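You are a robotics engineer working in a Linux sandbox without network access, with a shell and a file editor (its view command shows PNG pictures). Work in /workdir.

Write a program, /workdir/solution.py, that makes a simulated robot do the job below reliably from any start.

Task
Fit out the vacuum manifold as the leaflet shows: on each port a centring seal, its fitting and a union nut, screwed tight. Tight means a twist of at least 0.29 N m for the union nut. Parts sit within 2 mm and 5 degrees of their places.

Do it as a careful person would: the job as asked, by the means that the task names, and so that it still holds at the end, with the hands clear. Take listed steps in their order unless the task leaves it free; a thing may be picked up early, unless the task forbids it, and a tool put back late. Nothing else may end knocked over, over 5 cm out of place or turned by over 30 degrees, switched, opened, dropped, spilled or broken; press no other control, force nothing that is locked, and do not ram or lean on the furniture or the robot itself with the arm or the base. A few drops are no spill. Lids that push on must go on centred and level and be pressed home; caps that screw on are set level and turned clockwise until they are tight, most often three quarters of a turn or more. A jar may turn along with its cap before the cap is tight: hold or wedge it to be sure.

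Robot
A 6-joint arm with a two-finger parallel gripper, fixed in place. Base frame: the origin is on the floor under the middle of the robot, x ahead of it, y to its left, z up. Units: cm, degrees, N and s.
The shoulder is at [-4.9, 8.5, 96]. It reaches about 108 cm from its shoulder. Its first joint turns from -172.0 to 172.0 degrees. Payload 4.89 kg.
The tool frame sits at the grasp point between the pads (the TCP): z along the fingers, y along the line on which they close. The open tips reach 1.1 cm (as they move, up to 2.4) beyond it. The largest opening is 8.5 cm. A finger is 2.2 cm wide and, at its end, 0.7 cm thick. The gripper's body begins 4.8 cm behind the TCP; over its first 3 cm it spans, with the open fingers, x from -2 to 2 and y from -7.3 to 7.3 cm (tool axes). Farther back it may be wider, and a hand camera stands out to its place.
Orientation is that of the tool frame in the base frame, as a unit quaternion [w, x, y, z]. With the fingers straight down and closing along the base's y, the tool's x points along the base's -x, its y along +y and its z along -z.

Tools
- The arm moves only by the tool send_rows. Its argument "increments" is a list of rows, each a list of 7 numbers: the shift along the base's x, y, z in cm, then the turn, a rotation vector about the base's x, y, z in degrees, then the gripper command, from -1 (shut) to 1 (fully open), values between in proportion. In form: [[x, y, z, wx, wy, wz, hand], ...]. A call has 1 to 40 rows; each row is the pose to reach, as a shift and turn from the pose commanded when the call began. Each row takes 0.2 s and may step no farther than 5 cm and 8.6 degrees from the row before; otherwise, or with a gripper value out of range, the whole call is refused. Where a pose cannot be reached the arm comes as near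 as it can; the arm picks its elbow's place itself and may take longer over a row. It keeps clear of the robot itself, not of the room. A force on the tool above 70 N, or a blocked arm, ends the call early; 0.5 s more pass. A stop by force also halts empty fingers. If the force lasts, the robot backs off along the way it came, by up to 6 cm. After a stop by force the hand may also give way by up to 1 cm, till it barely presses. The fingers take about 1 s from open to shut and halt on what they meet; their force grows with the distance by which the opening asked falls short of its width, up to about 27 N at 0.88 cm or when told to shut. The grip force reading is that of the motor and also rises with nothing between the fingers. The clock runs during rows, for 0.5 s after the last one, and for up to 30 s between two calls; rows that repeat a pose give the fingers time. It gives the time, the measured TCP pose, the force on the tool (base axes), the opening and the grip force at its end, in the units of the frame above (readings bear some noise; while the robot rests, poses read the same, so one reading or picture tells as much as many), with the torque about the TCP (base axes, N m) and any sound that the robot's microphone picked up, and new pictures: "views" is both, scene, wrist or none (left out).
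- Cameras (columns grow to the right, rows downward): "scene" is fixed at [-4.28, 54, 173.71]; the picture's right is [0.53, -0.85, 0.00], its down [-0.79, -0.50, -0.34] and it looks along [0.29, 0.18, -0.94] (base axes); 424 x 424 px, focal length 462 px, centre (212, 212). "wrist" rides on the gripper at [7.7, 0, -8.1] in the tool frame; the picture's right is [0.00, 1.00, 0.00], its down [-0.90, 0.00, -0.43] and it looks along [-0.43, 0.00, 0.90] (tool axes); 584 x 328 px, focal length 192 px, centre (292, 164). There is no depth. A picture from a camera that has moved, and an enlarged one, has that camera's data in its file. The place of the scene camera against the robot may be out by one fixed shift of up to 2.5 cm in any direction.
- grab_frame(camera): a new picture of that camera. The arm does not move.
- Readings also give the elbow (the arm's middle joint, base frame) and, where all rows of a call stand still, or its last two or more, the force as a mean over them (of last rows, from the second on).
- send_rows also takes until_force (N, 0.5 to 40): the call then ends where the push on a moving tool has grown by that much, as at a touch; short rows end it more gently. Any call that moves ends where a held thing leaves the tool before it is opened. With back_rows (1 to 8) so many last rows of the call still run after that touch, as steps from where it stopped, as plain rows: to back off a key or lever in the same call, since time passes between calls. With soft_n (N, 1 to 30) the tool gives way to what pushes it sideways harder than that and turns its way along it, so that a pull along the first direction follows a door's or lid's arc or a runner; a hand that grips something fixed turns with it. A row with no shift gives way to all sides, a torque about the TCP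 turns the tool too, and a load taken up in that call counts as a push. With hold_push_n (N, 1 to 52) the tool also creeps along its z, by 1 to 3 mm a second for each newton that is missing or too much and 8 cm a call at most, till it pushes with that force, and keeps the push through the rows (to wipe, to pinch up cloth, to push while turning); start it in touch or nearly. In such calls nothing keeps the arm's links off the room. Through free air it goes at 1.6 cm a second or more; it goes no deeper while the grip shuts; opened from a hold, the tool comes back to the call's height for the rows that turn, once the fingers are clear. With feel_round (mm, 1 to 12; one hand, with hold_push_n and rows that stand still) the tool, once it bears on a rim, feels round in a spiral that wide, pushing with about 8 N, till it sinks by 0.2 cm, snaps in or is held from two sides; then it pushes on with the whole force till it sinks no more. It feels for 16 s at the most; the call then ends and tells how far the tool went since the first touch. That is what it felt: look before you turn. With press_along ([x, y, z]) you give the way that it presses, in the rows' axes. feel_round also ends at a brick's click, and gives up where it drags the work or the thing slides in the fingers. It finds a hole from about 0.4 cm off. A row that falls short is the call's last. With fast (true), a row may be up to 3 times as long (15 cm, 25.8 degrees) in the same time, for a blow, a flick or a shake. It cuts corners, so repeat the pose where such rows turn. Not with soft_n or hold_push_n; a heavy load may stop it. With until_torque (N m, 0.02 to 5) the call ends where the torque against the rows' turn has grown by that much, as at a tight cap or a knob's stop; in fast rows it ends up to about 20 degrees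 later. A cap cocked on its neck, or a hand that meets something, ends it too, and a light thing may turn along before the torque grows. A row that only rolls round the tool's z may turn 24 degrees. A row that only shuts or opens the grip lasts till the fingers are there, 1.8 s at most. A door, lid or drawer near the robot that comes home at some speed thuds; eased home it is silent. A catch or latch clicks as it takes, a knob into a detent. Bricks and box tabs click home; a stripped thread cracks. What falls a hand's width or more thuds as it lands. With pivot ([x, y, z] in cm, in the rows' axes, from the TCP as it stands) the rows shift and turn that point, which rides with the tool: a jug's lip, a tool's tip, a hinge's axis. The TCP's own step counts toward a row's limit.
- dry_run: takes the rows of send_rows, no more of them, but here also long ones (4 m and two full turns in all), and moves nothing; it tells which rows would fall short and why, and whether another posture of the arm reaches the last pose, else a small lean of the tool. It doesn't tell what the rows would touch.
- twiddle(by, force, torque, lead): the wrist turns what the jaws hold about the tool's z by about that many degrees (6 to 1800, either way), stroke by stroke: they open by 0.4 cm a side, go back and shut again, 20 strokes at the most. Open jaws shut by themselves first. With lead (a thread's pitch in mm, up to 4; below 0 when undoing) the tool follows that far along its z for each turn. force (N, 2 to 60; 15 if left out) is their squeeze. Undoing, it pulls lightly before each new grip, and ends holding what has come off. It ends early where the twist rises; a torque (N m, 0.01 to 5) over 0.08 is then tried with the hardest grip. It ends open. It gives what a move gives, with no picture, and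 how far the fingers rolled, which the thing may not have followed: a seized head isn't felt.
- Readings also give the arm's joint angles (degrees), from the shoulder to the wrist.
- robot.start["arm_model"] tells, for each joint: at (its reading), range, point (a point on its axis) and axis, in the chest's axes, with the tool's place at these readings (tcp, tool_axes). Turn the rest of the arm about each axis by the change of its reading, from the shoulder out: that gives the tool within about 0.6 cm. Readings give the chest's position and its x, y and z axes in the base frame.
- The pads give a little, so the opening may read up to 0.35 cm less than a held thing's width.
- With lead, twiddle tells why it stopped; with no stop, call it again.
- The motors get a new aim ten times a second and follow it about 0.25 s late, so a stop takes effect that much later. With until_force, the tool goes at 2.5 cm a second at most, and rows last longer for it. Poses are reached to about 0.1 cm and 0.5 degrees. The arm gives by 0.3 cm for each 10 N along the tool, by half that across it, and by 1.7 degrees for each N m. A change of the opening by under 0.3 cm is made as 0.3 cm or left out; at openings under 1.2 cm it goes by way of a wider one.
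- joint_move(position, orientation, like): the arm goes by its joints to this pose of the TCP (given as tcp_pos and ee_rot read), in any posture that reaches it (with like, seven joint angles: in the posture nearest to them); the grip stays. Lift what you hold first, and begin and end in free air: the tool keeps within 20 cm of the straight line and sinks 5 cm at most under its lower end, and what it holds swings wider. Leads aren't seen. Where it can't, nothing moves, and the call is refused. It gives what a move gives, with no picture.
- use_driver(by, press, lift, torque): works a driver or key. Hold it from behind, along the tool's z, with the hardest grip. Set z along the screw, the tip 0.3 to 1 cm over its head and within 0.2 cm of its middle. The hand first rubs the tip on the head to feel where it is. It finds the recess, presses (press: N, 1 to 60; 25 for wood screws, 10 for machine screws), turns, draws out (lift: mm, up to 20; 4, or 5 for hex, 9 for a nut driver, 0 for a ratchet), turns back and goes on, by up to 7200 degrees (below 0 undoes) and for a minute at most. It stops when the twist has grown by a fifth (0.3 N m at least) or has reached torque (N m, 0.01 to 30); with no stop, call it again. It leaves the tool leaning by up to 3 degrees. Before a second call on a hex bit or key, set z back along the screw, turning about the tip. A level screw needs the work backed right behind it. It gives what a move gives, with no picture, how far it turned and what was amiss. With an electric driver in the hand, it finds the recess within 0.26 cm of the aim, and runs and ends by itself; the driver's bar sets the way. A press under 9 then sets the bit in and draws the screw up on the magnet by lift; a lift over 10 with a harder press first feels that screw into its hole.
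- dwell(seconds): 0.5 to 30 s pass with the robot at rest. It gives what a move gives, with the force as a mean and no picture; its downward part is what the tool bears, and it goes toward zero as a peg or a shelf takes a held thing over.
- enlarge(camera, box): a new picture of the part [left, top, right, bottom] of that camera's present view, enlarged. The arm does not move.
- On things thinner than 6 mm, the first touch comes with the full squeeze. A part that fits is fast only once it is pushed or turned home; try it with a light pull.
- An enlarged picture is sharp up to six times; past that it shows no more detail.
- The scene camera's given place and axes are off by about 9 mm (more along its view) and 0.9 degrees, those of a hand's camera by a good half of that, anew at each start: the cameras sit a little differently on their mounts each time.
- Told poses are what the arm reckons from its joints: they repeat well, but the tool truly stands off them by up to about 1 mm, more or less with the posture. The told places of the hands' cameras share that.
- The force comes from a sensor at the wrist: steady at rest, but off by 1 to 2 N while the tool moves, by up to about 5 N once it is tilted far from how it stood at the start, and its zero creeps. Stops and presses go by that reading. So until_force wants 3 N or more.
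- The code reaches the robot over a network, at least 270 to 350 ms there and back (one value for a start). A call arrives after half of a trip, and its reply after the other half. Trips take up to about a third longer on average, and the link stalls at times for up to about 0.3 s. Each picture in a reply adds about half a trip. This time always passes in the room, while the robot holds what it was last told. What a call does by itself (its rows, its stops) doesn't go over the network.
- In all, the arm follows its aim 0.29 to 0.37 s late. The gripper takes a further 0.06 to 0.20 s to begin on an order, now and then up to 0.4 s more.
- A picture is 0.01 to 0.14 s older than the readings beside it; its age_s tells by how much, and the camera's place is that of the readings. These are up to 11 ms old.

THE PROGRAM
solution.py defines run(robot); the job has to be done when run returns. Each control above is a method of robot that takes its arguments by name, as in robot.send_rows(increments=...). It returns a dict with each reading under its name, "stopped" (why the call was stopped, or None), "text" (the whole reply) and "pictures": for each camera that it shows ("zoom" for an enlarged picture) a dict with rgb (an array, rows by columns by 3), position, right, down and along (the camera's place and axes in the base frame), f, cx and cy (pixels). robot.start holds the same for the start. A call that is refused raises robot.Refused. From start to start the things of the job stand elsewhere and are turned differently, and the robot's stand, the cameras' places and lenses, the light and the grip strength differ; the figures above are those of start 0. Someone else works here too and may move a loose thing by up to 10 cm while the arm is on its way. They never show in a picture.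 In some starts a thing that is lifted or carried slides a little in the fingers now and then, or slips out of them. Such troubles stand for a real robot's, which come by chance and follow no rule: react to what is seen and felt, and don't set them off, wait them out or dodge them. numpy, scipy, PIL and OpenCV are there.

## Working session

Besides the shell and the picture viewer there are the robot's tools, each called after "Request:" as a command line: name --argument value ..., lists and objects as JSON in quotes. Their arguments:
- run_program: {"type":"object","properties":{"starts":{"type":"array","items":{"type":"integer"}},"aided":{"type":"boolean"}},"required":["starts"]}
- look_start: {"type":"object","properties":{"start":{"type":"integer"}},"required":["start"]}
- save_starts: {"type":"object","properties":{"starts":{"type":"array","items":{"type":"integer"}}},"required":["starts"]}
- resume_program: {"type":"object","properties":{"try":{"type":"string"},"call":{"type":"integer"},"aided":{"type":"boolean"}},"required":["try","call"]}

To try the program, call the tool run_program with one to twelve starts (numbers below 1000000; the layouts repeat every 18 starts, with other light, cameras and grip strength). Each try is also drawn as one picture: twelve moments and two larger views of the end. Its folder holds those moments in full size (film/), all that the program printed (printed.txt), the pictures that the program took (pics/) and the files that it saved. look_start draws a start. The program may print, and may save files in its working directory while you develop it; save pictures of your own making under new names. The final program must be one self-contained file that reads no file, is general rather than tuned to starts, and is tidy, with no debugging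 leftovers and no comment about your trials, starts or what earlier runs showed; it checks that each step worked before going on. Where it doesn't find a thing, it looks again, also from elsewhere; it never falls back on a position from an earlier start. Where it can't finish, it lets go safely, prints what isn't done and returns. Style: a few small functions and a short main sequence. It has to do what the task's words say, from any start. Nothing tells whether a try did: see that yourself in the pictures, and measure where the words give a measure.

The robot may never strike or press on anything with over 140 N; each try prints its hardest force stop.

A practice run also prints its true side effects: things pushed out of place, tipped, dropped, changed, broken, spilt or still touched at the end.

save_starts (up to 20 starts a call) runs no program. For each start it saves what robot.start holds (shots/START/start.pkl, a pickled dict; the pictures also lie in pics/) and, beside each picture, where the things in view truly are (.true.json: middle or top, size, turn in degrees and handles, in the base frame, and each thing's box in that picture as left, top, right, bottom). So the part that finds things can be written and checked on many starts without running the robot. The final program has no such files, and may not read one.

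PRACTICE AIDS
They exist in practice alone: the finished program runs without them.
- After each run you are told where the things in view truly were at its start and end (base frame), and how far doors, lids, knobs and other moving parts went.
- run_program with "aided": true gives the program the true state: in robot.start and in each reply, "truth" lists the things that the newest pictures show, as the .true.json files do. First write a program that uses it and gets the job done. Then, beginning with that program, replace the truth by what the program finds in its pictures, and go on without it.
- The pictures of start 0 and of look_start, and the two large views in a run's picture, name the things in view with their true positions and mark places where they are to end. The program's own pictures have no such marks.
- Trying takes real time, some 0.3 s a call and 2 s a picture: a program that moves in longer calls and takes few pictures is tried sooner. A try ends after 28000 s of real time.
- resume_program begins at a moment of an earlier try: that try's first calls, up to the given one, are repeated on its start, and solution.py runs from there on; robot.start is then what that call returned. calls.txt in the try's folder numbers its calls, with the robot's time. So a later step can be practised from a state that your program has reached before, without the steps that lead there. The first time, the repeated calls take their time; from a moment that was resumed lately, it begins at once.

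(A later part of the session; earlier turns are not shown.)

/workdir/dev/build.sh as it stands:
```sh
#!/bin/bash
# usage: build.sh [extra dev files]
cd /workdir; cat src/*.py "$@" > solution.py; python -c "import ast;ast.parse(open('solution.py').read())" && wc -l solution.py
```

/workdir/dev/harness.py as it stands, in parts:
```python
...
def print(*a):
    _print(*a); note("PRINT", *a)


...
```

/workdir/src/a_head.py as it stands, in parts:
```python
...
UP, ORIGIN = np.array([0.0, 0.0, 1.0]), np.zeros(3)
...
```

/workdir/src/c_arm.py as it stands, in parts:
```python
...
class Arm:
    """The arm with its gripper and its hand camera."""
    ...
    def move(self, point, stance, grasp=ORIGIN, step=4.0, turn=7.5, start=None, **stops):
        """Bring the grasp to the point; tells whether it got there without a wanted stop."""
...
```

Request:
resume_program --try "012_start0" --call 128 --aided true

```text
start 0: the program ran to its end; ended at 214 s after 4 calls; force stops 0; side effects: vm nozzle is still touched; picture: runs/014_start0/film.png
truly, at the start (base frame, cm): centring seal middle [10.3, 62.6, 75.7], turned 35.0 degrees; blue gauge head middle [-12.7, 82.2, 77.7], turned -108.0 degrees; centring seal middle [15.6, 66.3, 75.7], turned 35.0 degrees; hose nozzle middle [18.5, 91.6, 76.7], turned 13.0 degrees; centring seal middle [21.0, 70.0, 75.7], turned 35.0 degrees; red vent valve middle [-9.0, 88.4, 76.8], turned -76.0 degrees; union nut middle [33.0, 74.4, 75.2], turned 49.0 degrees; union nut middle [35.1, 87.1, 75.2], turned -67.0 degrees; union nut middle [31.9, 63.5, 75.2], turned 13.0 degrees; seal rest middle [15.6, 66.3, 74.6], turned 35.0 degrees
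truly, at the end (base frame, cm): centring seal middle [23.0, 82.0, 83.0], turned 45.0 degrees; blue gauge head middle [3.0, 82.1, 86.9], turned -116.0 degrees; centring seal middle [13.3, 81.8, 83.3], turned 52.0 degrees; hose nozzle middle [13.0, 83.7, 86.4], turned 131.0 degrees; centring seal middle [3.0, 82.0, 83.0], turned 92.0 degrees; red vent valve middle [-9.0, 88.4, 76.8], turned -76.0 degrees; union nut middle [33.0, 74.4, 75.2], turned 49.0 degrees; union nut middle [35.1, 87.1, 75.2], turned -67.0 degrees; seal rest middle [15.6, 66.3, 74.6], turned 35.0 degrees; leaflet middle [17.0, 108.4, 87.3], turned 8.0 degrees
(0, -0.1) [13.08, 81.95, 87.44] [1.7, 0.0, -1.0] [([13.3, 81.8, 83.3], 52.0, 11), ([13.0, 83.7, 86.4], 131.0, 16)]
```

```bash
cd /workdir && cat > dev/exp7.py <<'E'


def run(robot):
    arm = Arm.__new__(Arm); arm.robot, arm.state, arm.hand = robot, robot.start, -1.0
    def rep(tag):
        r = arm.state; T=[(x['centre'], x['yaw'], x['tilt']) for x in r.get('truth', []) if abs(x['centre'][0]-13) < 3 and x['centre'][2] > 80]
        print(tag, r['tcp_pos'], r['wrist_force'], T)
        return len(T)==2 and T[1][2]<4
    g=np.array([0,0,4.43])
    for dh,dt in ((40,0),(23,0),(-31,0),(7,0),(-7,0),(0,2),(3,0),(0,0)):
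        p=np.array([13.08,82.04,84.2]); st=(90+dh,dt)
        arm.move(p+2*UP,st,g); arm.move(p,st,g); arm.move(p,st,g)
        arm.move(p-1.2*UP,st,g,step=0.1,until_force=4)
        if not rep((dh,dt)): break
        arm.move(p,st,g,step=0.2)
E
dev/build.sh dev/exp7.py
```

```text
651 solution.py
```

Request:
resume_program --try "012_start0" --call 128 --aided true

```text
start 0: the program ran to its end; ended at 214 s after 4 calls; force stops 0; side effects: vm nozzle is still touched; picture: runs/015_start0/film.png
truly, at the start (base frame, cm): centring seal middle [10.3, 62.6, 75.7], turned 35.0 degrees; blue gauge head middle [-12.7, 82.2, 77.7], turned -108.0 degrees; centring seal middle [15.6, 66.3, 75.7], turned 35.0 degrees; hose nozzle middle [18.5, 91.6, 76.7], turned 13.0 degrees; centring seal middle [21.0, 70.0, 75.7], turned 35.0 degrees; red vent valve middle [-9.0, 88.4, 76.8], turned -76.0 degrees; union nut middle [33.0, 74.4, 75.2], turned 49.0 degrees; union nut middle [35.1, 87.1, 75.2], turned -67.0 degrees; union nut middle [31.9, 63.5, 75.2], turned 13.0 degrees; seal rest middle [15.6, 66.3, 74.6], turned 35.0 degrees
truly, at the end (base frame, cm): centring seal middle [23.0, 82.0, 83.0], turned 45.0 degrees; blue gauge head middle [3.0, 82.1, 86.9], turned -116.0 degrees; centring seal middle [13.0, 82.0, 83.0], turned 88.0 degrees; hose nozzle middle [13.5, 81.5, 86.7], turned 113.0 degrees; red vent valve middle [-9.0, 88.4, 76.8], turned -76.0 degrees; union nut middle [33.0, 74.4, 75.2], turned 49.0 degrees; union nut middle [35.1, 87.1, 75.2], turned -67.0 degrees; union nut middle [31.9, 63.5, 75.2], turned 13.0 degrees; seal rest middle [15.6, 66.3, 74.6], turned 35.0 degrees; leaflet middle [17.0, 108.4, 87.3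], turned 8.0 degrees
(40, 0) [13.09, 82.05, 88.23] [0.3, -0.5, 0.2] [([13.0, 82.0, 83.0], 88.0, 0), ([13.5, 81.5, 86.7], 113.0, 25)]
```

```bash
cd /workdir && cat > dev/exp7.py <<'E'


def run(robot):
    arm = Arm.__new__(Arm); arm.robot, arm.state, arm.hand = robot, robot.start, -1.0
    def rep(tag):
        r = arm.state; T=[(x['centre'], x['yaw'], x['tilt']) for x in r.get('truth', []) if abs(x['centre'][0]-13) < 3 and x['centre'][2] > 80]
        print(tag, r['tcp_pos'], r['wrist_force'], T)
        return len(T)==2 and T[1][2]<4
    g=np.array([0,0,4.43]); p=np.array([13.08,82.04,83.2]); st=(113,0)
    for dz in (3,10,3,10,1,0.6,0.45,0.3,0.2,0.1,0,-0.1):
        arm.move(p+dz*UP,st,g)
        if not rep(dz): break
E
dev/build.sh dev/exp7.py
```

```text
648 solution.py
```

Request:
resume_program --try "012_start0" --call 128 --aided true

```text
start 0: the program ran to its end; ended at 208 s after 1 calls; force stops 0; side effects: vm nozzle is still touched; picture: runs/016_start0/film.png
truly, at the start (base frame, cm): centring seal middle [10.3, 62.6, 75.7], turned 35.0 degrees; blue gauge head middle [-12.7, 82.2, 77.7], turned -108.0 degrees; centring seal middle [15.6, 66.3, 75.7], turned 35.0 degrees; hose nozzle middle [18.5, 91.6, 76.7], turned 13.0 degrees; centring seal middle [21.0, 70.0, 75.7], turned 35.0 degrees; red vent valve middle [-9.0, 88.4, 76.8], turned -76.0 degrees; union nut middle [33.0, 74.4, 75.2], turned 49.0 degrees; union nut middle [35.1, 87.1, 75.2], turned -67.0 degrees; union nut middle [31.9, 63.5, 75.2], turned 13.0 degrees; seal rest middle [15.6, 66.3, 74.6], turned 35.0 degrees
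truly, at the end (base frame, cm): centring seal middle [23.0, 82.0, 83.0], turned 45.0 degrees; blue gauge head middle [3.0, 82.1, 86.9], turned -116.0 degrees; centring seal middle [13.0, 82.0, 83.0], turned 88.0 degrees; hose nozzle middle [13.3, 81.3, 89.1], turned 97.0 degrees; red vent valve middle [-9.0, 88.4, 76.8], turned -76.0 degrees; union nut middle [33.0, 74.4, 75.2], turned 49.0 degrees; union nut middle [35.1, 87.1, 75.2], turned -67.0 degrees; union nut middle [31.9, 63.5, 75.2], turned 13.0 degrees; seal rest middle [15.6, 66.3, 74.6], turned 35.0 degrees; leaflet middle [17.0, 108.4, 87.3], turned 8.0 degrees
3 [13.09, 82.03, 90.65] [0.3, 0.3, -0.8] [([13.0, 82.0, 83.0], 88.0, 0), ([13.3, 81.3, 89.1], 97.0, 25)]
```

```bash
cd /workdir && cat > dev/ev2.py <<'E'
import pickle,sys,numpy as np
from scipy.spatial.transform import Rotation as R
d,a,b=sys.argv[1],int(sys.argv[2]),int(sys.argv[3]); o=[]
for n,call,t,p,q,w,stop,snd,truth in pickle.load(open(d+'/log.pkl','rb'))['trace']:
    if a<=n<=b and p:
        y=R.from_quat(np.roll(q,-1)).as_matrix()[:,1]; x=min([x for x in truth if 'nut' in x['name']],key=lambda x:np.linalg.norm(np.array(x['centre'])-p))
        o.append(f"{n}: h{np.degrees(np.arctan2(y[1],y[0]))-90:.1f} w{w} nut {x['yaw']:.0f} z{x['centre'][2]}{' STOP' if stop else ''}")
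print(' | '.join(o))
E
grep -B2 twists runs/012_start10/notes.txt | cut -c1-150; python dev/ev2.py runs/012_start10 188 206;  python dev/ev2.py runs/012_start10 248 264; grep -B2 twists runs/012_start9/notes.txt | tail -3;  python dev/ev2.py runs/012_start9 335 349; for s in 0 1 2 6 9 10 11 13 16 17; do echo $s $(grep -h "ports" runs/012_start$s/notes.txt | grep -o "8[23]\.[0-9]* *\]" | head -1) $(grep "gap centring" runs/012_start$s/notes.txt | sed 's/.*seal \[\([^]]*\)\].*/\1/' | awk '{print $3}'); done
```

```text
[357 c185] stroke 839.98 False [-0.21, -0.4, 0.17] [-1.0, 2.1, 0.5] 5.14
[380 c192] stroke 904.27 True [-0.01, 0.08, -0.22] [1.4, -1.5, 1.9] 5.22
[401 c204] twists [0.33 0.29 0.19 0.09 0.12 0.09 0.18 0.54]
--
[516 c245] stroke 880.24 False [-0.08, -0.28, 0.0] [-0.5, -0.6, 0.4] 5.14
[535 c251] stroke 896.3 True [-0.03, 0.07, -0.24] [0.0, 0.6, 0.3] 5.22
[553 c262] twists [0.25 0.18 0.06 0.07 0.24 0.31 0.58]
--
[676 c316] stroke 690.16 False [-0.26, -0.38, 0.03] [-0.6, 0.5, -0.7] 5.22
[704 c324] stroke 897.99 True [-0.02, -0.05, -0.11] [-0.4, 0.2, 0.0] 5.11
[724 c333] twists [0.09 0.1  0.35 0.57]
188: h-254.7 w6.73 nut -32 z82.9 | 189: h-254.8 w6.73 nut -32 z82.9 | 190: h-254.8 w5.22 nut -32 z82.9 | 191: h69.8 w5.22 nut -68 z82.9 | 192: h40.8 w5.22 nut -97 z82.8 STOP | 193: h41.3 w6.77 nut -97 z82.8 | 194: h-255.1 w6.77 nut -97 z82.8 | 195: h-254.7 w6.77 nut -97 z82.8 | 196: h-254.7 w5.22 nut -97 z82.8 | 197: h-255.8 w5.22 nut -97 z82.8 | 198: h-257.1 w5.22 nut -97 z82.8 | 199: h-258.9 w5.14 nut -97 z82.8 | 200: h-260.4 w5.14 nut -97 z82.8 | 201: h-262.0 w5.14 nut -97 z82.8 | 202: h-263.5 w5.11 nut -97 z82.8 | 203: h-265.0 w5.11 nut -97 z82.8 | 204: h-266.3 w5.11 nut -97 z82.8 | 205: h-266.9 w6.7 nut -97 z82.8 | 206: h-266.9 w6.7 nut -97 z82.8
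248: h-254.9 w6.73 nut 79 z82.9 | 249: h-254.9 w6.73 nut 79 z82.9 | 250: h-254.9 w5.22 nut 79 z82.9 | 251: h89.0 w5.22 nut 63 z82.8 STOP | 252: h89.9 w6.73 nut 63 z82.8 | 253: h-255.0 w6.77 nut 63 z82.8 | 254: h-255.0 w6.77 nut 63 z82.8 | 255: h-255.0 w5.22 nut 63 z82.8 | 256: h-255.6 w5.14 nut 63 z82.8 | 257: h-257.5 w5.14 nut 63 z82.8 | 258: h-259.1 w5.14 nut 63 z82.8 | 259: h-260.6 w5.11 nut 63 z82.8 | 260: h-262.1 w5.11 nut 63 z82.8 | 261: h-263.1 w5.07 nut 63 z82.8 | 262: h-264.5 w5.11 nut 63 z82.8 | 263: h-265.2 w6.7 nut 63 z82.8 | 264: h-265.2 w6.7 nut 63 z82.8
[719 c334] stroke 780.23 False [0.42, 0.49, 0.02] [1.0, 0.6, 1.6] 5.09
[739 c340] stroke 898.05 True [-0.4, -0.08, -0.27] [0.3, 1.6, 1.2] 5.16
[753 c347] twists [0.39 0.39 0.39]
335: h19.9 w6.65 nut 166 z82.9 | 336: h-210.3 w6.65 nut 166 z82.9 | 337: h-209.8 w6.65 nut 166 z82.9 | 338: h-209.7 w5.16 nut 166 z82.9 | 339: h55.5 w5.16 nut 70 z82.9 | 340: h32.1 w5.16 nut 47 z82.8 STOP | 341: h32.3 w6.67 nut 47 z82.8 | 342: h-210.2 w6.67 nut 47 z82.8 | 343: h-210.3 w6.67 nut 47 z82.8 | 344: h-210.4 w5.11 nut 47 z82.8 | 345: h-211.0 w5.11 nut 47 z82.8 | 346: h-212.1 w5.11 nut 46 z82.8 | 347: h-213.5 w5.09 nut 45 z82.8 | 348: h-214.6 w6.67 nut 45 z82.8 | 349: h-214.6 w6.67 nut 45 z82.8
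0 82.93] 0.1 0.07 0.11
1 82.78] 0.18 0.23 0.22
2 82.74] 0.25 0.26 0.25
6 82.85] 0.07 0.07
9 82.89] 0.13 0.14 0.13
10 82.81] 0.14 0.15 0.13
11 82.83] 0.1 0.1 0.11
13 82.89] 0.14 0.13 0.14
16 82.83] 0.15 0.17 0.19
17 82.96] 0.05 0.08 0.08
```

```bash
cd /workdir; ls; ls dev runs src; cat src/a_head.py src/b_vision.py
```

```text
dev
pics
runs
shots
solution.py
src
start0
dev:
aided.py
ba.py
base.py
build.sh
cal.npy
chk.py
ev.py
ev2.py
exp1.py
exp2.py
exp3.py
exp4.py
exp5.py
exp6.py
exp7.py
fake.py
fit0.py
harness.py
meas.py
meas2.py
meas3.py
meas4.py
mont.py
mv.py
ports.pkl
t1.py
t2.py
t3.py
t4.py
tr.py
v1.py
v2.py

runs:
002_start1
003_start1
004_start12
005_start12
006_start12
007_start12
008_start12
009_start0
009_start1
009_start10
009_start11
009_start2
009_start3
009_start4
009_start5
009_start6
009_start7
009_start8
009_start9
010_start12
010_start13
010_start14
010_start15
010_start16
010_start17
011_start12
012_start0
012_start1
012_start10
012_start11
012_start13
012_start16
012_start17
012_start2
012_start6
012_start9
013_start0
014_start0
015_start0
016_start0

src:
a_head.py
b_vision.py
c_arm.py
d_bench.py
e_job.py
"""Fit out the vacuum manifold: three seals, three fittings, three union nuts.

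All parts are round, so the hand camera finds them by their circular edges.
Lengths are in cm and angles in degrees. The hand's stance is a heading (where
its camera faces) and a tilt (how far its fingers lean that way). A grasp is
the place of the held part's foot in the tool frame.
"""
import itertools
from collections import namedtuple

import cv2
import numpy as np
from scipy.optimize import least_squares
from scipy.spatial.transform import Rotation

# body: (bottom, top, radius) cylinders; rings: (height, radius) edges;
# pinch: (width, height, tool z) of the place where the pads close;
# seat: the foot's height over the port's face once the part is set on.
Shape = namedtuple("Shape", "name body rings pinch seat")
Part = namedtuple("Part", "shape foot")
FLANGE = ((0, 0.4, 1.8), (0.4, 0.8, 1.25))
FLANGE_RINGS = ((0.4, 1.75), (0.8, 1.2))
PORT = Shape("port", ((-1.8, 0, 2.0),), ((0, 1.2), (-0.15, 1.1), (0, 1.9)), None, 0)
SEAL = Shape("centring seal", ((0.35, 0.75, 1.6), (0, 1.1, 1.06)),
             ((1.1, 0.84), (1.0, 1.06), (0.55, 1.6)), (3.2, 0.55, 1.95), -0.35)
GAUGE = Shape("blue gauge head", FLANGE + ((0.8, 2.2, 0.9), (2.2, 6.6, 1.2), (6.6, 7.4, 0.6)),
              FLANGE_RINGS + ((2.2, 1.2), (4.4, 1.23), (4.8, 1.23), (6.35, 1.2), (7.4, 0.55)),
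              (2.4, 4.8, 0), 0.4)
NOZZLE = Shape("hose nozzle", FLANGE + ((0.8, 5.4, 0.93),),
               FLANGE_RINGS + ((5.4, 0.55), (5.4, 0.95)), (1.85, 4.5, 0), 0.4)
VALVE = Shape("red vent valve", FLANGE + ((0.8, 3.3, 1.05), (3.9, 5.6, 1.2)),
              FLANGE_RINGS + ((3.9, 1.2), (5.5, 1.18), (5.6, 0.28)), (2.2, 4.5, 0), 0.4)
NUT = Shape("union nut", ((0, 2.5, 2.58),),
            ((2.5, 1.4), (2.42, 1.35), (2.5, 2.45), (2.38, 2.55)), (5.2, 2.5, 0.45), -0.45)
FITTINGS = (GAUGE, NOZZLE, VALVE)

BENCH_GUESS = 74.0
PORT_HEIGHT, PORT_SPACING, REST_HEIGHT = 8.8, 10.0, 1.2
PITCH, THREAD_LENGTH = 0.3, 0.75
TWIST_NEEDED, TWIST_AIMED = 0.33, 0.45
FULL_OPENING, FINGER_GAP, LEAN = 8.52, 1.5, 25
UP, ORIGIN = np.array([0.0, 0.0, 1.0]), np.zeros(3)


class Mishap(Exception):
    """A step went wrong, but may be tried again."""


class Failure(Exception):
    """The job cannot be carried on."""


def facing(heading):
    angle = np.radians(heading)
    return np.stack([np.cos(angle), np.sin(angle), 0 * angle], -1)


def bearing(vector):
    return np.degrees(np.arctan2(vector[..., 1], vector[..., 0]))


def unit(vectors):
    return vectors / np.linalg.norm(vectors, axis=-1, keepdims=True)


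def apart(first, second):
    """The distance of two places as seen from above."""
    return np.linalg.norm((first - second)[..., :2], axis=-1)


def lattice(*axes):
    return np.array(list(itertools.product(*axes)), float)


def height_of(shape):
    return max(top for _, top, _ in shape.body)


# ---------------------------------------------------------------- seeing

class View:
    """A picture with the place and axes of its camera."""

    def __init__(self, picture, position, axes):
        self.position, self.axes = position, axes.as_matrix()
        self.f, self.centre = picture["f"], np.array([picture["cx"], picture["cy"]])
        self.rgb = picture["rgb"].astype(np.float32)
        self.tone = cv2.GaussianBlur(np.sqrt(self.rgb), (0, 0), 0.7)
        self.slopes = [cv2.Sobel(self.tone, cv2.CV_32F, *d) / 8 for d in ((1, 0), (0, 1))]

    def project(self, points):
        local = (points - self.position) @ self.axes
        return self.centre + self.f * local[..., :2] / np.maximum(local[..., 2:], 0.1)

    def sample(self, image, points):
        pixels = (np.atleast_2d(self.project(points)) - 0.5).astype(np.float32)
        pixels = pixels if pixels.ndim == 3 else pixels[None]
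        return cv2.remap(image, pixels, None, cv2.INTER_LINEAR, borderMode=cv2.BORDER_REPLICATE)

    def covers(self, points):
        pixels = self.project(points)
        return ((pixels > 0) & (pixels < self.rgb.shape[1::-1])).all(-1)

    def warmth(self, points):
        """From -1 where the points look blue to 1 where they look red or brown."""
        red, _, blue = np.moveaxis(self.sample(self.rgb, points) + 4, -1, 0)
        return (red - blue) / (red + blue)


def flat_grid(centre, half, cell):
    steps = np.arange(-half, half + cell / 2, cell)
    x, y = np.meshgrid(steps, steps)
    return centre + np.stack([x, y, 0 * x], -1)


def ring_map(view, shape, grid):
    """How well an upright part matches the picture at each place of a level grid."""
    cell, total = grid[0, 1, 0] - grid[0, 0, 0], 0
    for z, radius in shape.rings:
        flat = view.sample(view.tone, grid + z * UP)
        gx, gy = (cv2.Sobel(flat, cv2.CV_32F, *d) / (8 * cell) for d in ((1, 0), (0, 1)))
        energy = ((gx * gx + gy * gy).sum(2) + 4) / (view.covers(grid + z * UP) + 1e-6)
        x, y, _ = np.moveaxis(flat_grid(0, cell * int(radius / cell + 3), cell), -1, 0)
        ring = np.exp(-0.5 * ((np.hypot(x, y) - radius) / (0.5 * cell)) ** 2)
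        ring, angle = ring / ring.sum(), 2 * np.arctan2(y, x)
        total += cv2.filter2D((gx * gx - gy * gy).sum(2) / energy, -1, ring * np.cos(angle))
        total += cv2.filter2D((2 * gx * gy).sum(2) / energy, -1, ring * np.sin(angle))
    return total / len(shape.rings)


def ring_peaks(view, shape, centre, half, count, cell=0.15):
    """The likeliest places (with scores) of an upright part within a square."""
    grid = flat_grid(centre, half + 3, cell)
    score = ring_map(view, shape, grid)
    score[np.abs(grid - centre).max(-1) > half] = -1
    peak = (score == cv2.dilate(score, np.ones((int(2 / cell),) * 2))) & (score > -1)
    best = np.argsort(-score[peak])[:count]
    return grid[peak][best], score[peak][best]


def outline(shape, frame, to_camera):
    """Points and tangents of the part's edges that the part itself does not hide."""
    out = facing(np.arange(0, 360, 7.5))
    points = np.vstack([radius * out + z * UP for z, radius in shape.rings])
    tangents = np.tile(np.cross(UP, out), (len(shape.rings), 1))
    rays = unit(frame.inv().apply(to_camera) - points)
    way = points[:, None] + np.arange(0.3, 8, 0.15)[:, None] * rays[:, None]
    hidden = np.zeros(len(points), bool)
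    for bottom, top, radius in shape.body:
        hidden |= ((way[..., 2] > bottom + 0.03) & (way[..., 2] < top - 0.03)
                   & (np.hypot(way[..., 0], way[..., 1]) < radius - 0.06)).any(1)
    return frame.apply(points[~hidden]), frame.apply(tangents[~hidden])


def edge_score(view, shape, feet, frame):
    """How well the part's edges lie on edges of the picture, for each place of its foot."""
    middle = feet.mean(0)
    points, tangents = outline(shape, frame, view.position - middle)
    along = unit(view.project(middle + points + 0.01 * tangents) - view.project(middle + points))
    gx, gy = (view.sample(slope, feet[:, None] + points) for slope in view.slopes)
    across = np.linalg.norm(gx * along[:, 1:] - gy * along[:, :1], axis=2)
    stray = np.linalg.norm(gx * along[:, :1] + gy * along[:, 1:], axis=2)
    return ((across - stray) / (across + stray + 0.6)).mean(1)


def fit(view, shape, foot, moves, frame=Rotation.identity(), step=0.06):
    """Shift the part along the given moves till it fits best; gives its foot and score."""
    offsets = lattice(*[range(-3, 4)] * len(moves)) @ moves
    for _ in range(4):
        feet = foot + step * offsets
        scores = edge_score(view, shape, feet, frame)
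        foot, step = feet[scores.argmax()], step / 2.3
    return foot, scores.max()


def spot(view, shape, guess, spread):
    """The foot and score of an upright part that stands near the guess, at its height."""
    places, _ = ring_peaks(view, shape, guess, spread, 1, 0.07)
    return fit(view, shape, places[0], np.eye(3)[:2])


def spot_ports(view, centre):
    """The three ports, from the blue label to the red one, or None."""
    places, scores = ring_peaks(view, PORT, centre, 45, 20)
    patch = flat_grid(0, 0.5, 0.25).reshape(-1, 3) - (PORT_HEIGHT - 0.5) * UP
    best, ports = 0.2, None
    for trio in map(list, itertools.permutations(range(len(places)), 3)):
        first, middle, last = places[trio]
        if (scores[trio].min() > best and abs(apart(first, last) - 2 * PORT_SPACING) < 2
                and apart(first + last, 2 * middle) < 0.8):
            along = unit(last - first)
            strip = middle + 3.4 * np.cross(along, UP) + np.outer((-10, 10, -14, 0, 14), along)
            blue, red, *plate = view.warmth(strip[:, None] + patch).mean(1)
            if blue < np.median(plate) - 0.08 and red > max(plate) + 0.04:
                best, ports = scores[trio].min(), places[trio]
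    return ports
```

```bash
cd /workdir; cat src/c_arm.py src/d_bench.py
```

```text
# ---------------------------------------------------------------- moving

def posture(stances):
    """The tool's orientation in each (heading, tilt)."""
    return Rotation.from_euler("ZY", np.multiply(stances, (1, -1)) + (0, 180), degrees=True)


def camera_axes(picture):
    return Rotation.from_matrix(np.array([picture[a] for a in ("right", "down", "along")]).T)


def way_between(start, end, grasp, step=4.0, turn=7.5):
    """TCP places and stances on the straight way between two (point, stance) pairs."""
    start, end = np.hstack(start), np.hstack(end)
    shift, swing = np.split(end - start, [3])
    count = np.ceil(max(1, np.linalg.norm(shift) / step, np.linalg.norm(swing) / turn))
    points, stances = np.split(np.linspace(start, end, int(count) + 1), [3], axis=1)
    return points - posture(stances).apply(grasp), stances


class Arm:
    """The arm with its gripper and its hand camera."""

    def __init__(self, robot):
        self.robot, self.state, self.hand = robot, robot.start, 1.0
        self.lens = robot.start["pictures"]["wrist"]
        axes = camera_axes(self.lens)
        self.mount = self.rotation().inv() * axes
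        self.camera = np.r_[axes.inv().apply(self.lens["position"] - self.place()), 0, 0, 0]

    def rotation(self):
        return Rotation.from_quat(np.roll(self.state["ee_rot"], -1))

    def place(self, grasp=ORIGIN):
        return self.state["tcp_pos"] + self.rotation().apply(grasp)

    def stance(self):
        _, across, along = self.rotation().as_matrix().T
        rough = self.state["joint angles"][0] - self.state["joint angles"][6]
        heading = rough + (bearing(across) - rough + 90) % 360 - 180
        return np.array([heading, np.degrees(np.arctan2(along @ facing(heading), -along[2]))])

    def send(self, rows, **stops):
        """Run rows; tells whether they ran to their end."""
        rows = [[*map(float, row), self.hand] for row in rows]
        self.state = self.robot.send_rows(increments=rows, **stops)
        return not self.state["stopped"]

    def move(self, point, stance, grasp=ORIGIN, step=4.0, turn=7.5, start=None, **stops):
        """Bring the grasp to the point; tells whether it got there without a wanted stop."""
        places, stances = way_between(start or (self.place(grasp), self.stance()),
                                      (point, stance), grasp, step, turn)
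        turns = posture(stances)
        if start is None:
            places[0] = self.place()
            turns = Rotation.concatenate([self.rotation(), turns[1:]])
        per_call = min(39, int(170 / max(1, np.abs(stances[1] - stances[0]).sum())))
        for first in range(0, len(places) - 1, per_call):
            later = slice(first + 1, first + 1 + per_call)
            rows = np.hstack([places[later] - places[first],
                              (turns[later] * turns[first].inv()).as_rotvec(degrees=True)])
            if not self.send([*rows, rows[-1]], **stops):
                if stops:
                    return False
                raise Mishap(self.state["stopped"])
        return True

    def grip(self, opening):
        """Open or shut the fingers; gives the opening that they reach."""
        self.hand = float(np.clip(2 * opening / FULL_OPENING - 1, -1, 1))
        self.send([np.zeros(6)])
        return self.state["gripper_width"]

    def snap(self, point=None, half=None):
        """A picture, enlarged to so many cm round the point, with the TCP's place."""
        if point is None:
            return self.robot.grab_frame(camera="wrist")["pictures"]["wrist"], self.place()
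        local = (self.rotation() * self.mount).inv().apply(point - self.place()) - self.camera[:3]
        whole, scale = np.array(self.lens["rgb"].shape[1::-1]), self.lens["f"] / max(local[2], 1)
        size = np.round(whole * np.clip(2 * half * scale / whole[1], 1 / 6, 0.9))
        corner = np.clip(np.round((whole - size) / 2 + scale * local[:2]), 0, whole - size)
        box = [int(edge) for edge in (*corner, *(corner + size))]
        return self.robot.enlarge(camera="wrist", box=box)["pictures"]["zoom"], self.place()

    def view(self, picture, tcp):
        axes = camera_axes(picture)
        return View(picture, tcp + axes.apply(self.camera[:3]),
                    axes * Rotation.from_rotvec(self.camera[3:]))

    def look(self, point=None, half=None):
        return self.view(*self.snap(point, half))


def reachable(places, stances):
    """Whether the elbow and the wrist's roll allow these TCP places and stances."""
    along = posture(stances).apply(UP)
    wrist = places - 24.2 * along - (6, 0, 96)
    out = np.sqrt(np.maximum(apart(wrist, 0) ** 2 - 13.4 ** 2, 1))
    swing = bearing(wrist) - np.degrees(np.arctan2(13.4, out))
    lean = np.arctan2((along * facing(swing)).sum(-1), -along[..., 2])
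    stretch = np.hypot(out - 10 * np.cos(lean), wrist[..., 2] - 10 * np.sin(lean))
    return (stretch < 80.5) & (np.abs(swing - stances[..., 0]) < 160)


def hand_balls(opening):
    """Balls (x, y, z, radius in the tool frame) that enclose the hand."""
    tip, half = np.interp(opening, (3.2, 5.2, 6.4, 8.5), (2.3, 2.0, 1.75, 1.05)), opening / 2
    finger = [(x, half + out, tip - back, radius) for x in (-0.7, 0, 0.7)
              for out, back, radius in ((0.35, 0.45, 0.45), (0.4, 1.3, 0.5), (0.5, 2.3, 0.6))]
    finger += [(0, half + 1.0, tip - 3.8, 1.2), (0, half + 1.6, -3.8, 1.5),
               (0, half + 1.6, -6, 1.6), (0, half + 1.2, -8.2, 1.8), (0, 2, -6.8, 2.2)]
    body = [(0, 0, -12, 4), (0, 0, -18, 4.5), (0, 0, -24, 5.5), (-4.7, 0, -9.9, 2.3),
            (8.3, 0, -9.4, 2.2)]
    return np.vstack([finger, np.multiply(finger, (1, -1, 1, 1)), body])


def clearance(places, stances, balls, columns):
    """For each pose, the gap between the balls and columns (x, y, top, radius)."""
    centres = places[:, None] + balls[:, :3] @ posture(stances).inv().as_matrix()
    gaps = []
    for centre in centres:
        beside = apart(centre[:, None], columns[:, :3]) - columns[:, 3]
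        over = centre[:, 2:] - columns[:, 2]
        gap = np.where((beside > 0) & (over > 0), np.hypot(beside, over), np.maximum(beside, over))
        gaps.append((gap - balls[:, 3:]).min())
    return np.array(gaps)


def grasp_of(shape, tilt):
    """Where the foot of an upright part lies in a hand that takes it with this tilt."""
    _, height, depth = shape.pinch
    aside = -0.7 * tilt / LEAN if shape is NUT else 0
    return (aside, 0, depth) + height * posture((0, tilt)).inv().apply(-UP)


# ---------------------------------------------------------------- the bench

class Bench:
    """What is known of the bench: the manifold, the loose parts and all that is in the way."""

    def __init__(self, ports):
        self.ports, self.level = ports, ports[1, 2] - PORT_HEIGHT
        self.heading = (bearing(ports[2] - ports[0]) + 90 + 150) % 360 - 150
        self.loose, self.fitted = [], []
        self.fixed = [(*port, 2.0) for port in ports]
        self.fixed += [(*self.place(x, 0, 5.2), 2.1) for x in range(-14, 15)]
        self.fixed += [(*self.place(x, y, 0.8), 1.7) for x in range(-15, 16, 2) for y in (-3, 3)]

    def place(self, right, back, up=0.0):
        """From the manifold's own axes to the base frame."""
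        return (self.ports[1] + np.multiply.outer(right, facing(self.heading - 90))
                + np.multiply.outer(back, facing(self.heading))
                + np.multiply.outer(np.subtract(up, PORT_HEIGHT), UP))

    def columns(self, but=None):
        parts = [(*(part.foot + top * UP), radius) for part in self.loose + self.fitted
                 for _, top, radius in part.shape.body if part is not but]
        seals = [part.foot for part in self.loose if part.shape is SEAL]
        rest = [(*foot, 1.0) for a, b in itertools.permutations(seals, 2) if apart(a, b) < 7
                for foot in np.linspace(a, b + 0.35 * (b - a), 10)]
        return np.array(self.fixed + parts + rest)

    def note_walls(self, view):
        """Where the brown bench ends sideways in something grey, a wall may stand."""
        for side in (-1, 1):
            out, back = np.meshgrid(np.arange(20, 70, 0.5), np.arange(-12, 5))
            warmth = np.median(view.warmth(self.place(side * out, back)), axis=0)
            drop = warmth[:-4] - warmth[4:]
            if drop.max() > 0.1:
                edge = out[0, drop.argmax() + 2]
                self.fixed.append((*self.place(side * (edge + 1000), 0, 200), 1000))

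    def note_leaflet(self, view):
        """Find the leaflet's foot as the best edge between white paper and bench."""
        def on_leaflet(right, up, turn):
            back = np.where(up > 0, 0.53 * up, up)
            return (np.multiply.outer(right, facing(self.heading - 90 + turn))
                    + np.multiply.outer(back, facing(self.heading + turn))
                    + np.multiply.outer(np.maximum(up, 0), UP))

        paper = lattice((-20.3, -19, -14, -7, 0, 7, 14, 19, 20.3), (0.6, 1.5, 3))
        around = np.vstack([lattice((-20, -14, -7, 0, 7, 14, 20), (-0.6, -2)),
                            lattice((-23, -21.7, 21.7, 23), (0.6, 1.5, 3))])
        feet = self.place(*lattice(np.arange(-25, 25), np.arange(4, 28, 0.5)).T)

        def contrast(turn):
            bright = [view.sample(view.tone[..., 2], feet[:, None] + on_leaflet(*points.T, turn))
                      for points in (paper, around)]
            return bright[0].mean(1) - bright[1].mean(1)

        turn = max(range(-24, 25, 2), key=lambda turn: contrast(turn).max())
        sheet = on_leaflet(*lattice(np.linspace(-20.5, 20.5, 22), np.arange(1.5, 28, 2)).T, turn)
        self.fixed += [(*top, 1.1) for top in feet[contrast(turn).argmax()] + sheet]


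def travel(arm, bench, point, stance, grasp=ORIGIN):
    """Rise, cross over everything on the bench, and sink to the point."""
    balls = np.vstack([hand_balls(arm.state["gripper_width"]), (*grasp, 2.6)])
    start, now = arm.place(grasp), arm.stance()
    for height in np.arange(max(start[2], point[2], bench.level + 11), bench.level + 36, 2):
        ends = [np.r_[end[:2], height] for end in (start, point)]
        way = way_between((ends[0], now), (ends[1], stance), grasp, 1.5)
        if clearance(*way, balls, np.array([c for c in bench.columns() if c[3] < 99])).min() > 1:
            break
    for end, end_stance in ((ends[0], now), (ends[1], stance), (point, stance)):
        if np.linalg.norm(end - arm.place(grasp)) + np.abs(end_stance - arm.stance()).sum() > 1:
            arm.move(end, end_stance, grasp)


def find_ports(arm):
    """Look over the bench, first where the scene camera is aimed, till the manifold shows."""
    scene = arm.robot.start["pictures"]["scene"]
    aim = scene["position"] + scene["along"] * (BENCH_GUESS - scene["position"][2]) / scene["along"][2]
    arm.move(np.r_[arm.place()[:2], BENCH_GUESS + 34], arm.stance())
    for out, aside in lattice((68, 58, 76), (0, -15, 15)):
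        heading = bearing(aim) + aside
        arm.move(out * facing(heading) + (BENCH_GUESS + 34) * UP, (heading, 0))
        view = arm.look()
        ports = spot_ports(view, out * facing(heading) + (BENCH_GUESS + PORT_HEIGHT) * UP)
        if ports is not None:
            scale = 2 * PORT_SPACING / apart(ports[0], ports[2])
            return view.position + scale * (ports - view.position)
    raise Failure("the manifold was not found")


def row_of_ports(pose):
    return pose[:3] + np.outer((-1, 0, 1), PORT_SPACING * facing(pose[3]))


def calibrate(arm, ports):
    """See the ports from several stances; solve for their places and the camera's mount."""
    rough, snaps = Bench(ports), []
    for aside, tilt, height in ((0, 0, 21), (70, 0, 9), (-70, 0, 9), (0, LEAN, 7), (0, 0, 7)):
        heading = rough.heading + aside
        arm.move(ports[1] + height * UP - 0.2 * tilt * facing(heading), (heading, tilt))
        snaps += [(index, *arm.snap(port, 4.5)) for index, port in enumerate(ports)]

    def misses(unknown):
        places, turn = row_of_ports(unknown[6:]), Rotation.from_rotvec(unknown[3:6])
        seen = [camera_axes(picture).inv().apply(places[index] - tcp) - unknown[:3]
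                for index, picture, tcp in snaps]
        return np.cross(seen, turn.apply(rays)).ravel()

    unknown = np.r_[arm.camera, ports[1], rough.heading - 90]
    for spread in (2.0, 0.5):
        rays = []
        for index, *snap in snaps:
            view = arm.view(*snap)
            port, _ = spot(view, PORT, row_of_ports(unknown[6:])[index], spread)
            port, _ = fit(view, PORT, port, np.vstack([np.eye(3)[:2], 4 * unit(port - view.position)]))
            rays.append(unit((port - view.position) @ view.axes))
        unknown = least_squares(misses, unknown, loss="soft_l1", f_scale=0.03).x
        arm.camera = unknown[:6]
    if np.median(np.abs(misses(unknown))) > 0.1:
        raise Failure("the views of the ports do not agree")
    return row_of_ports(unknown[6:])


def study_bench(arm):
    bench = Bench(calibrate(arm, find_ports(arm)))
    arm.move(bench.place(0, 0, 34), (bench.heading, 0))
    view = arm.look()
    bench.note_walls(view)
    bench.note_leaflet(view)
    survey(arm, bench)
    return bench
```

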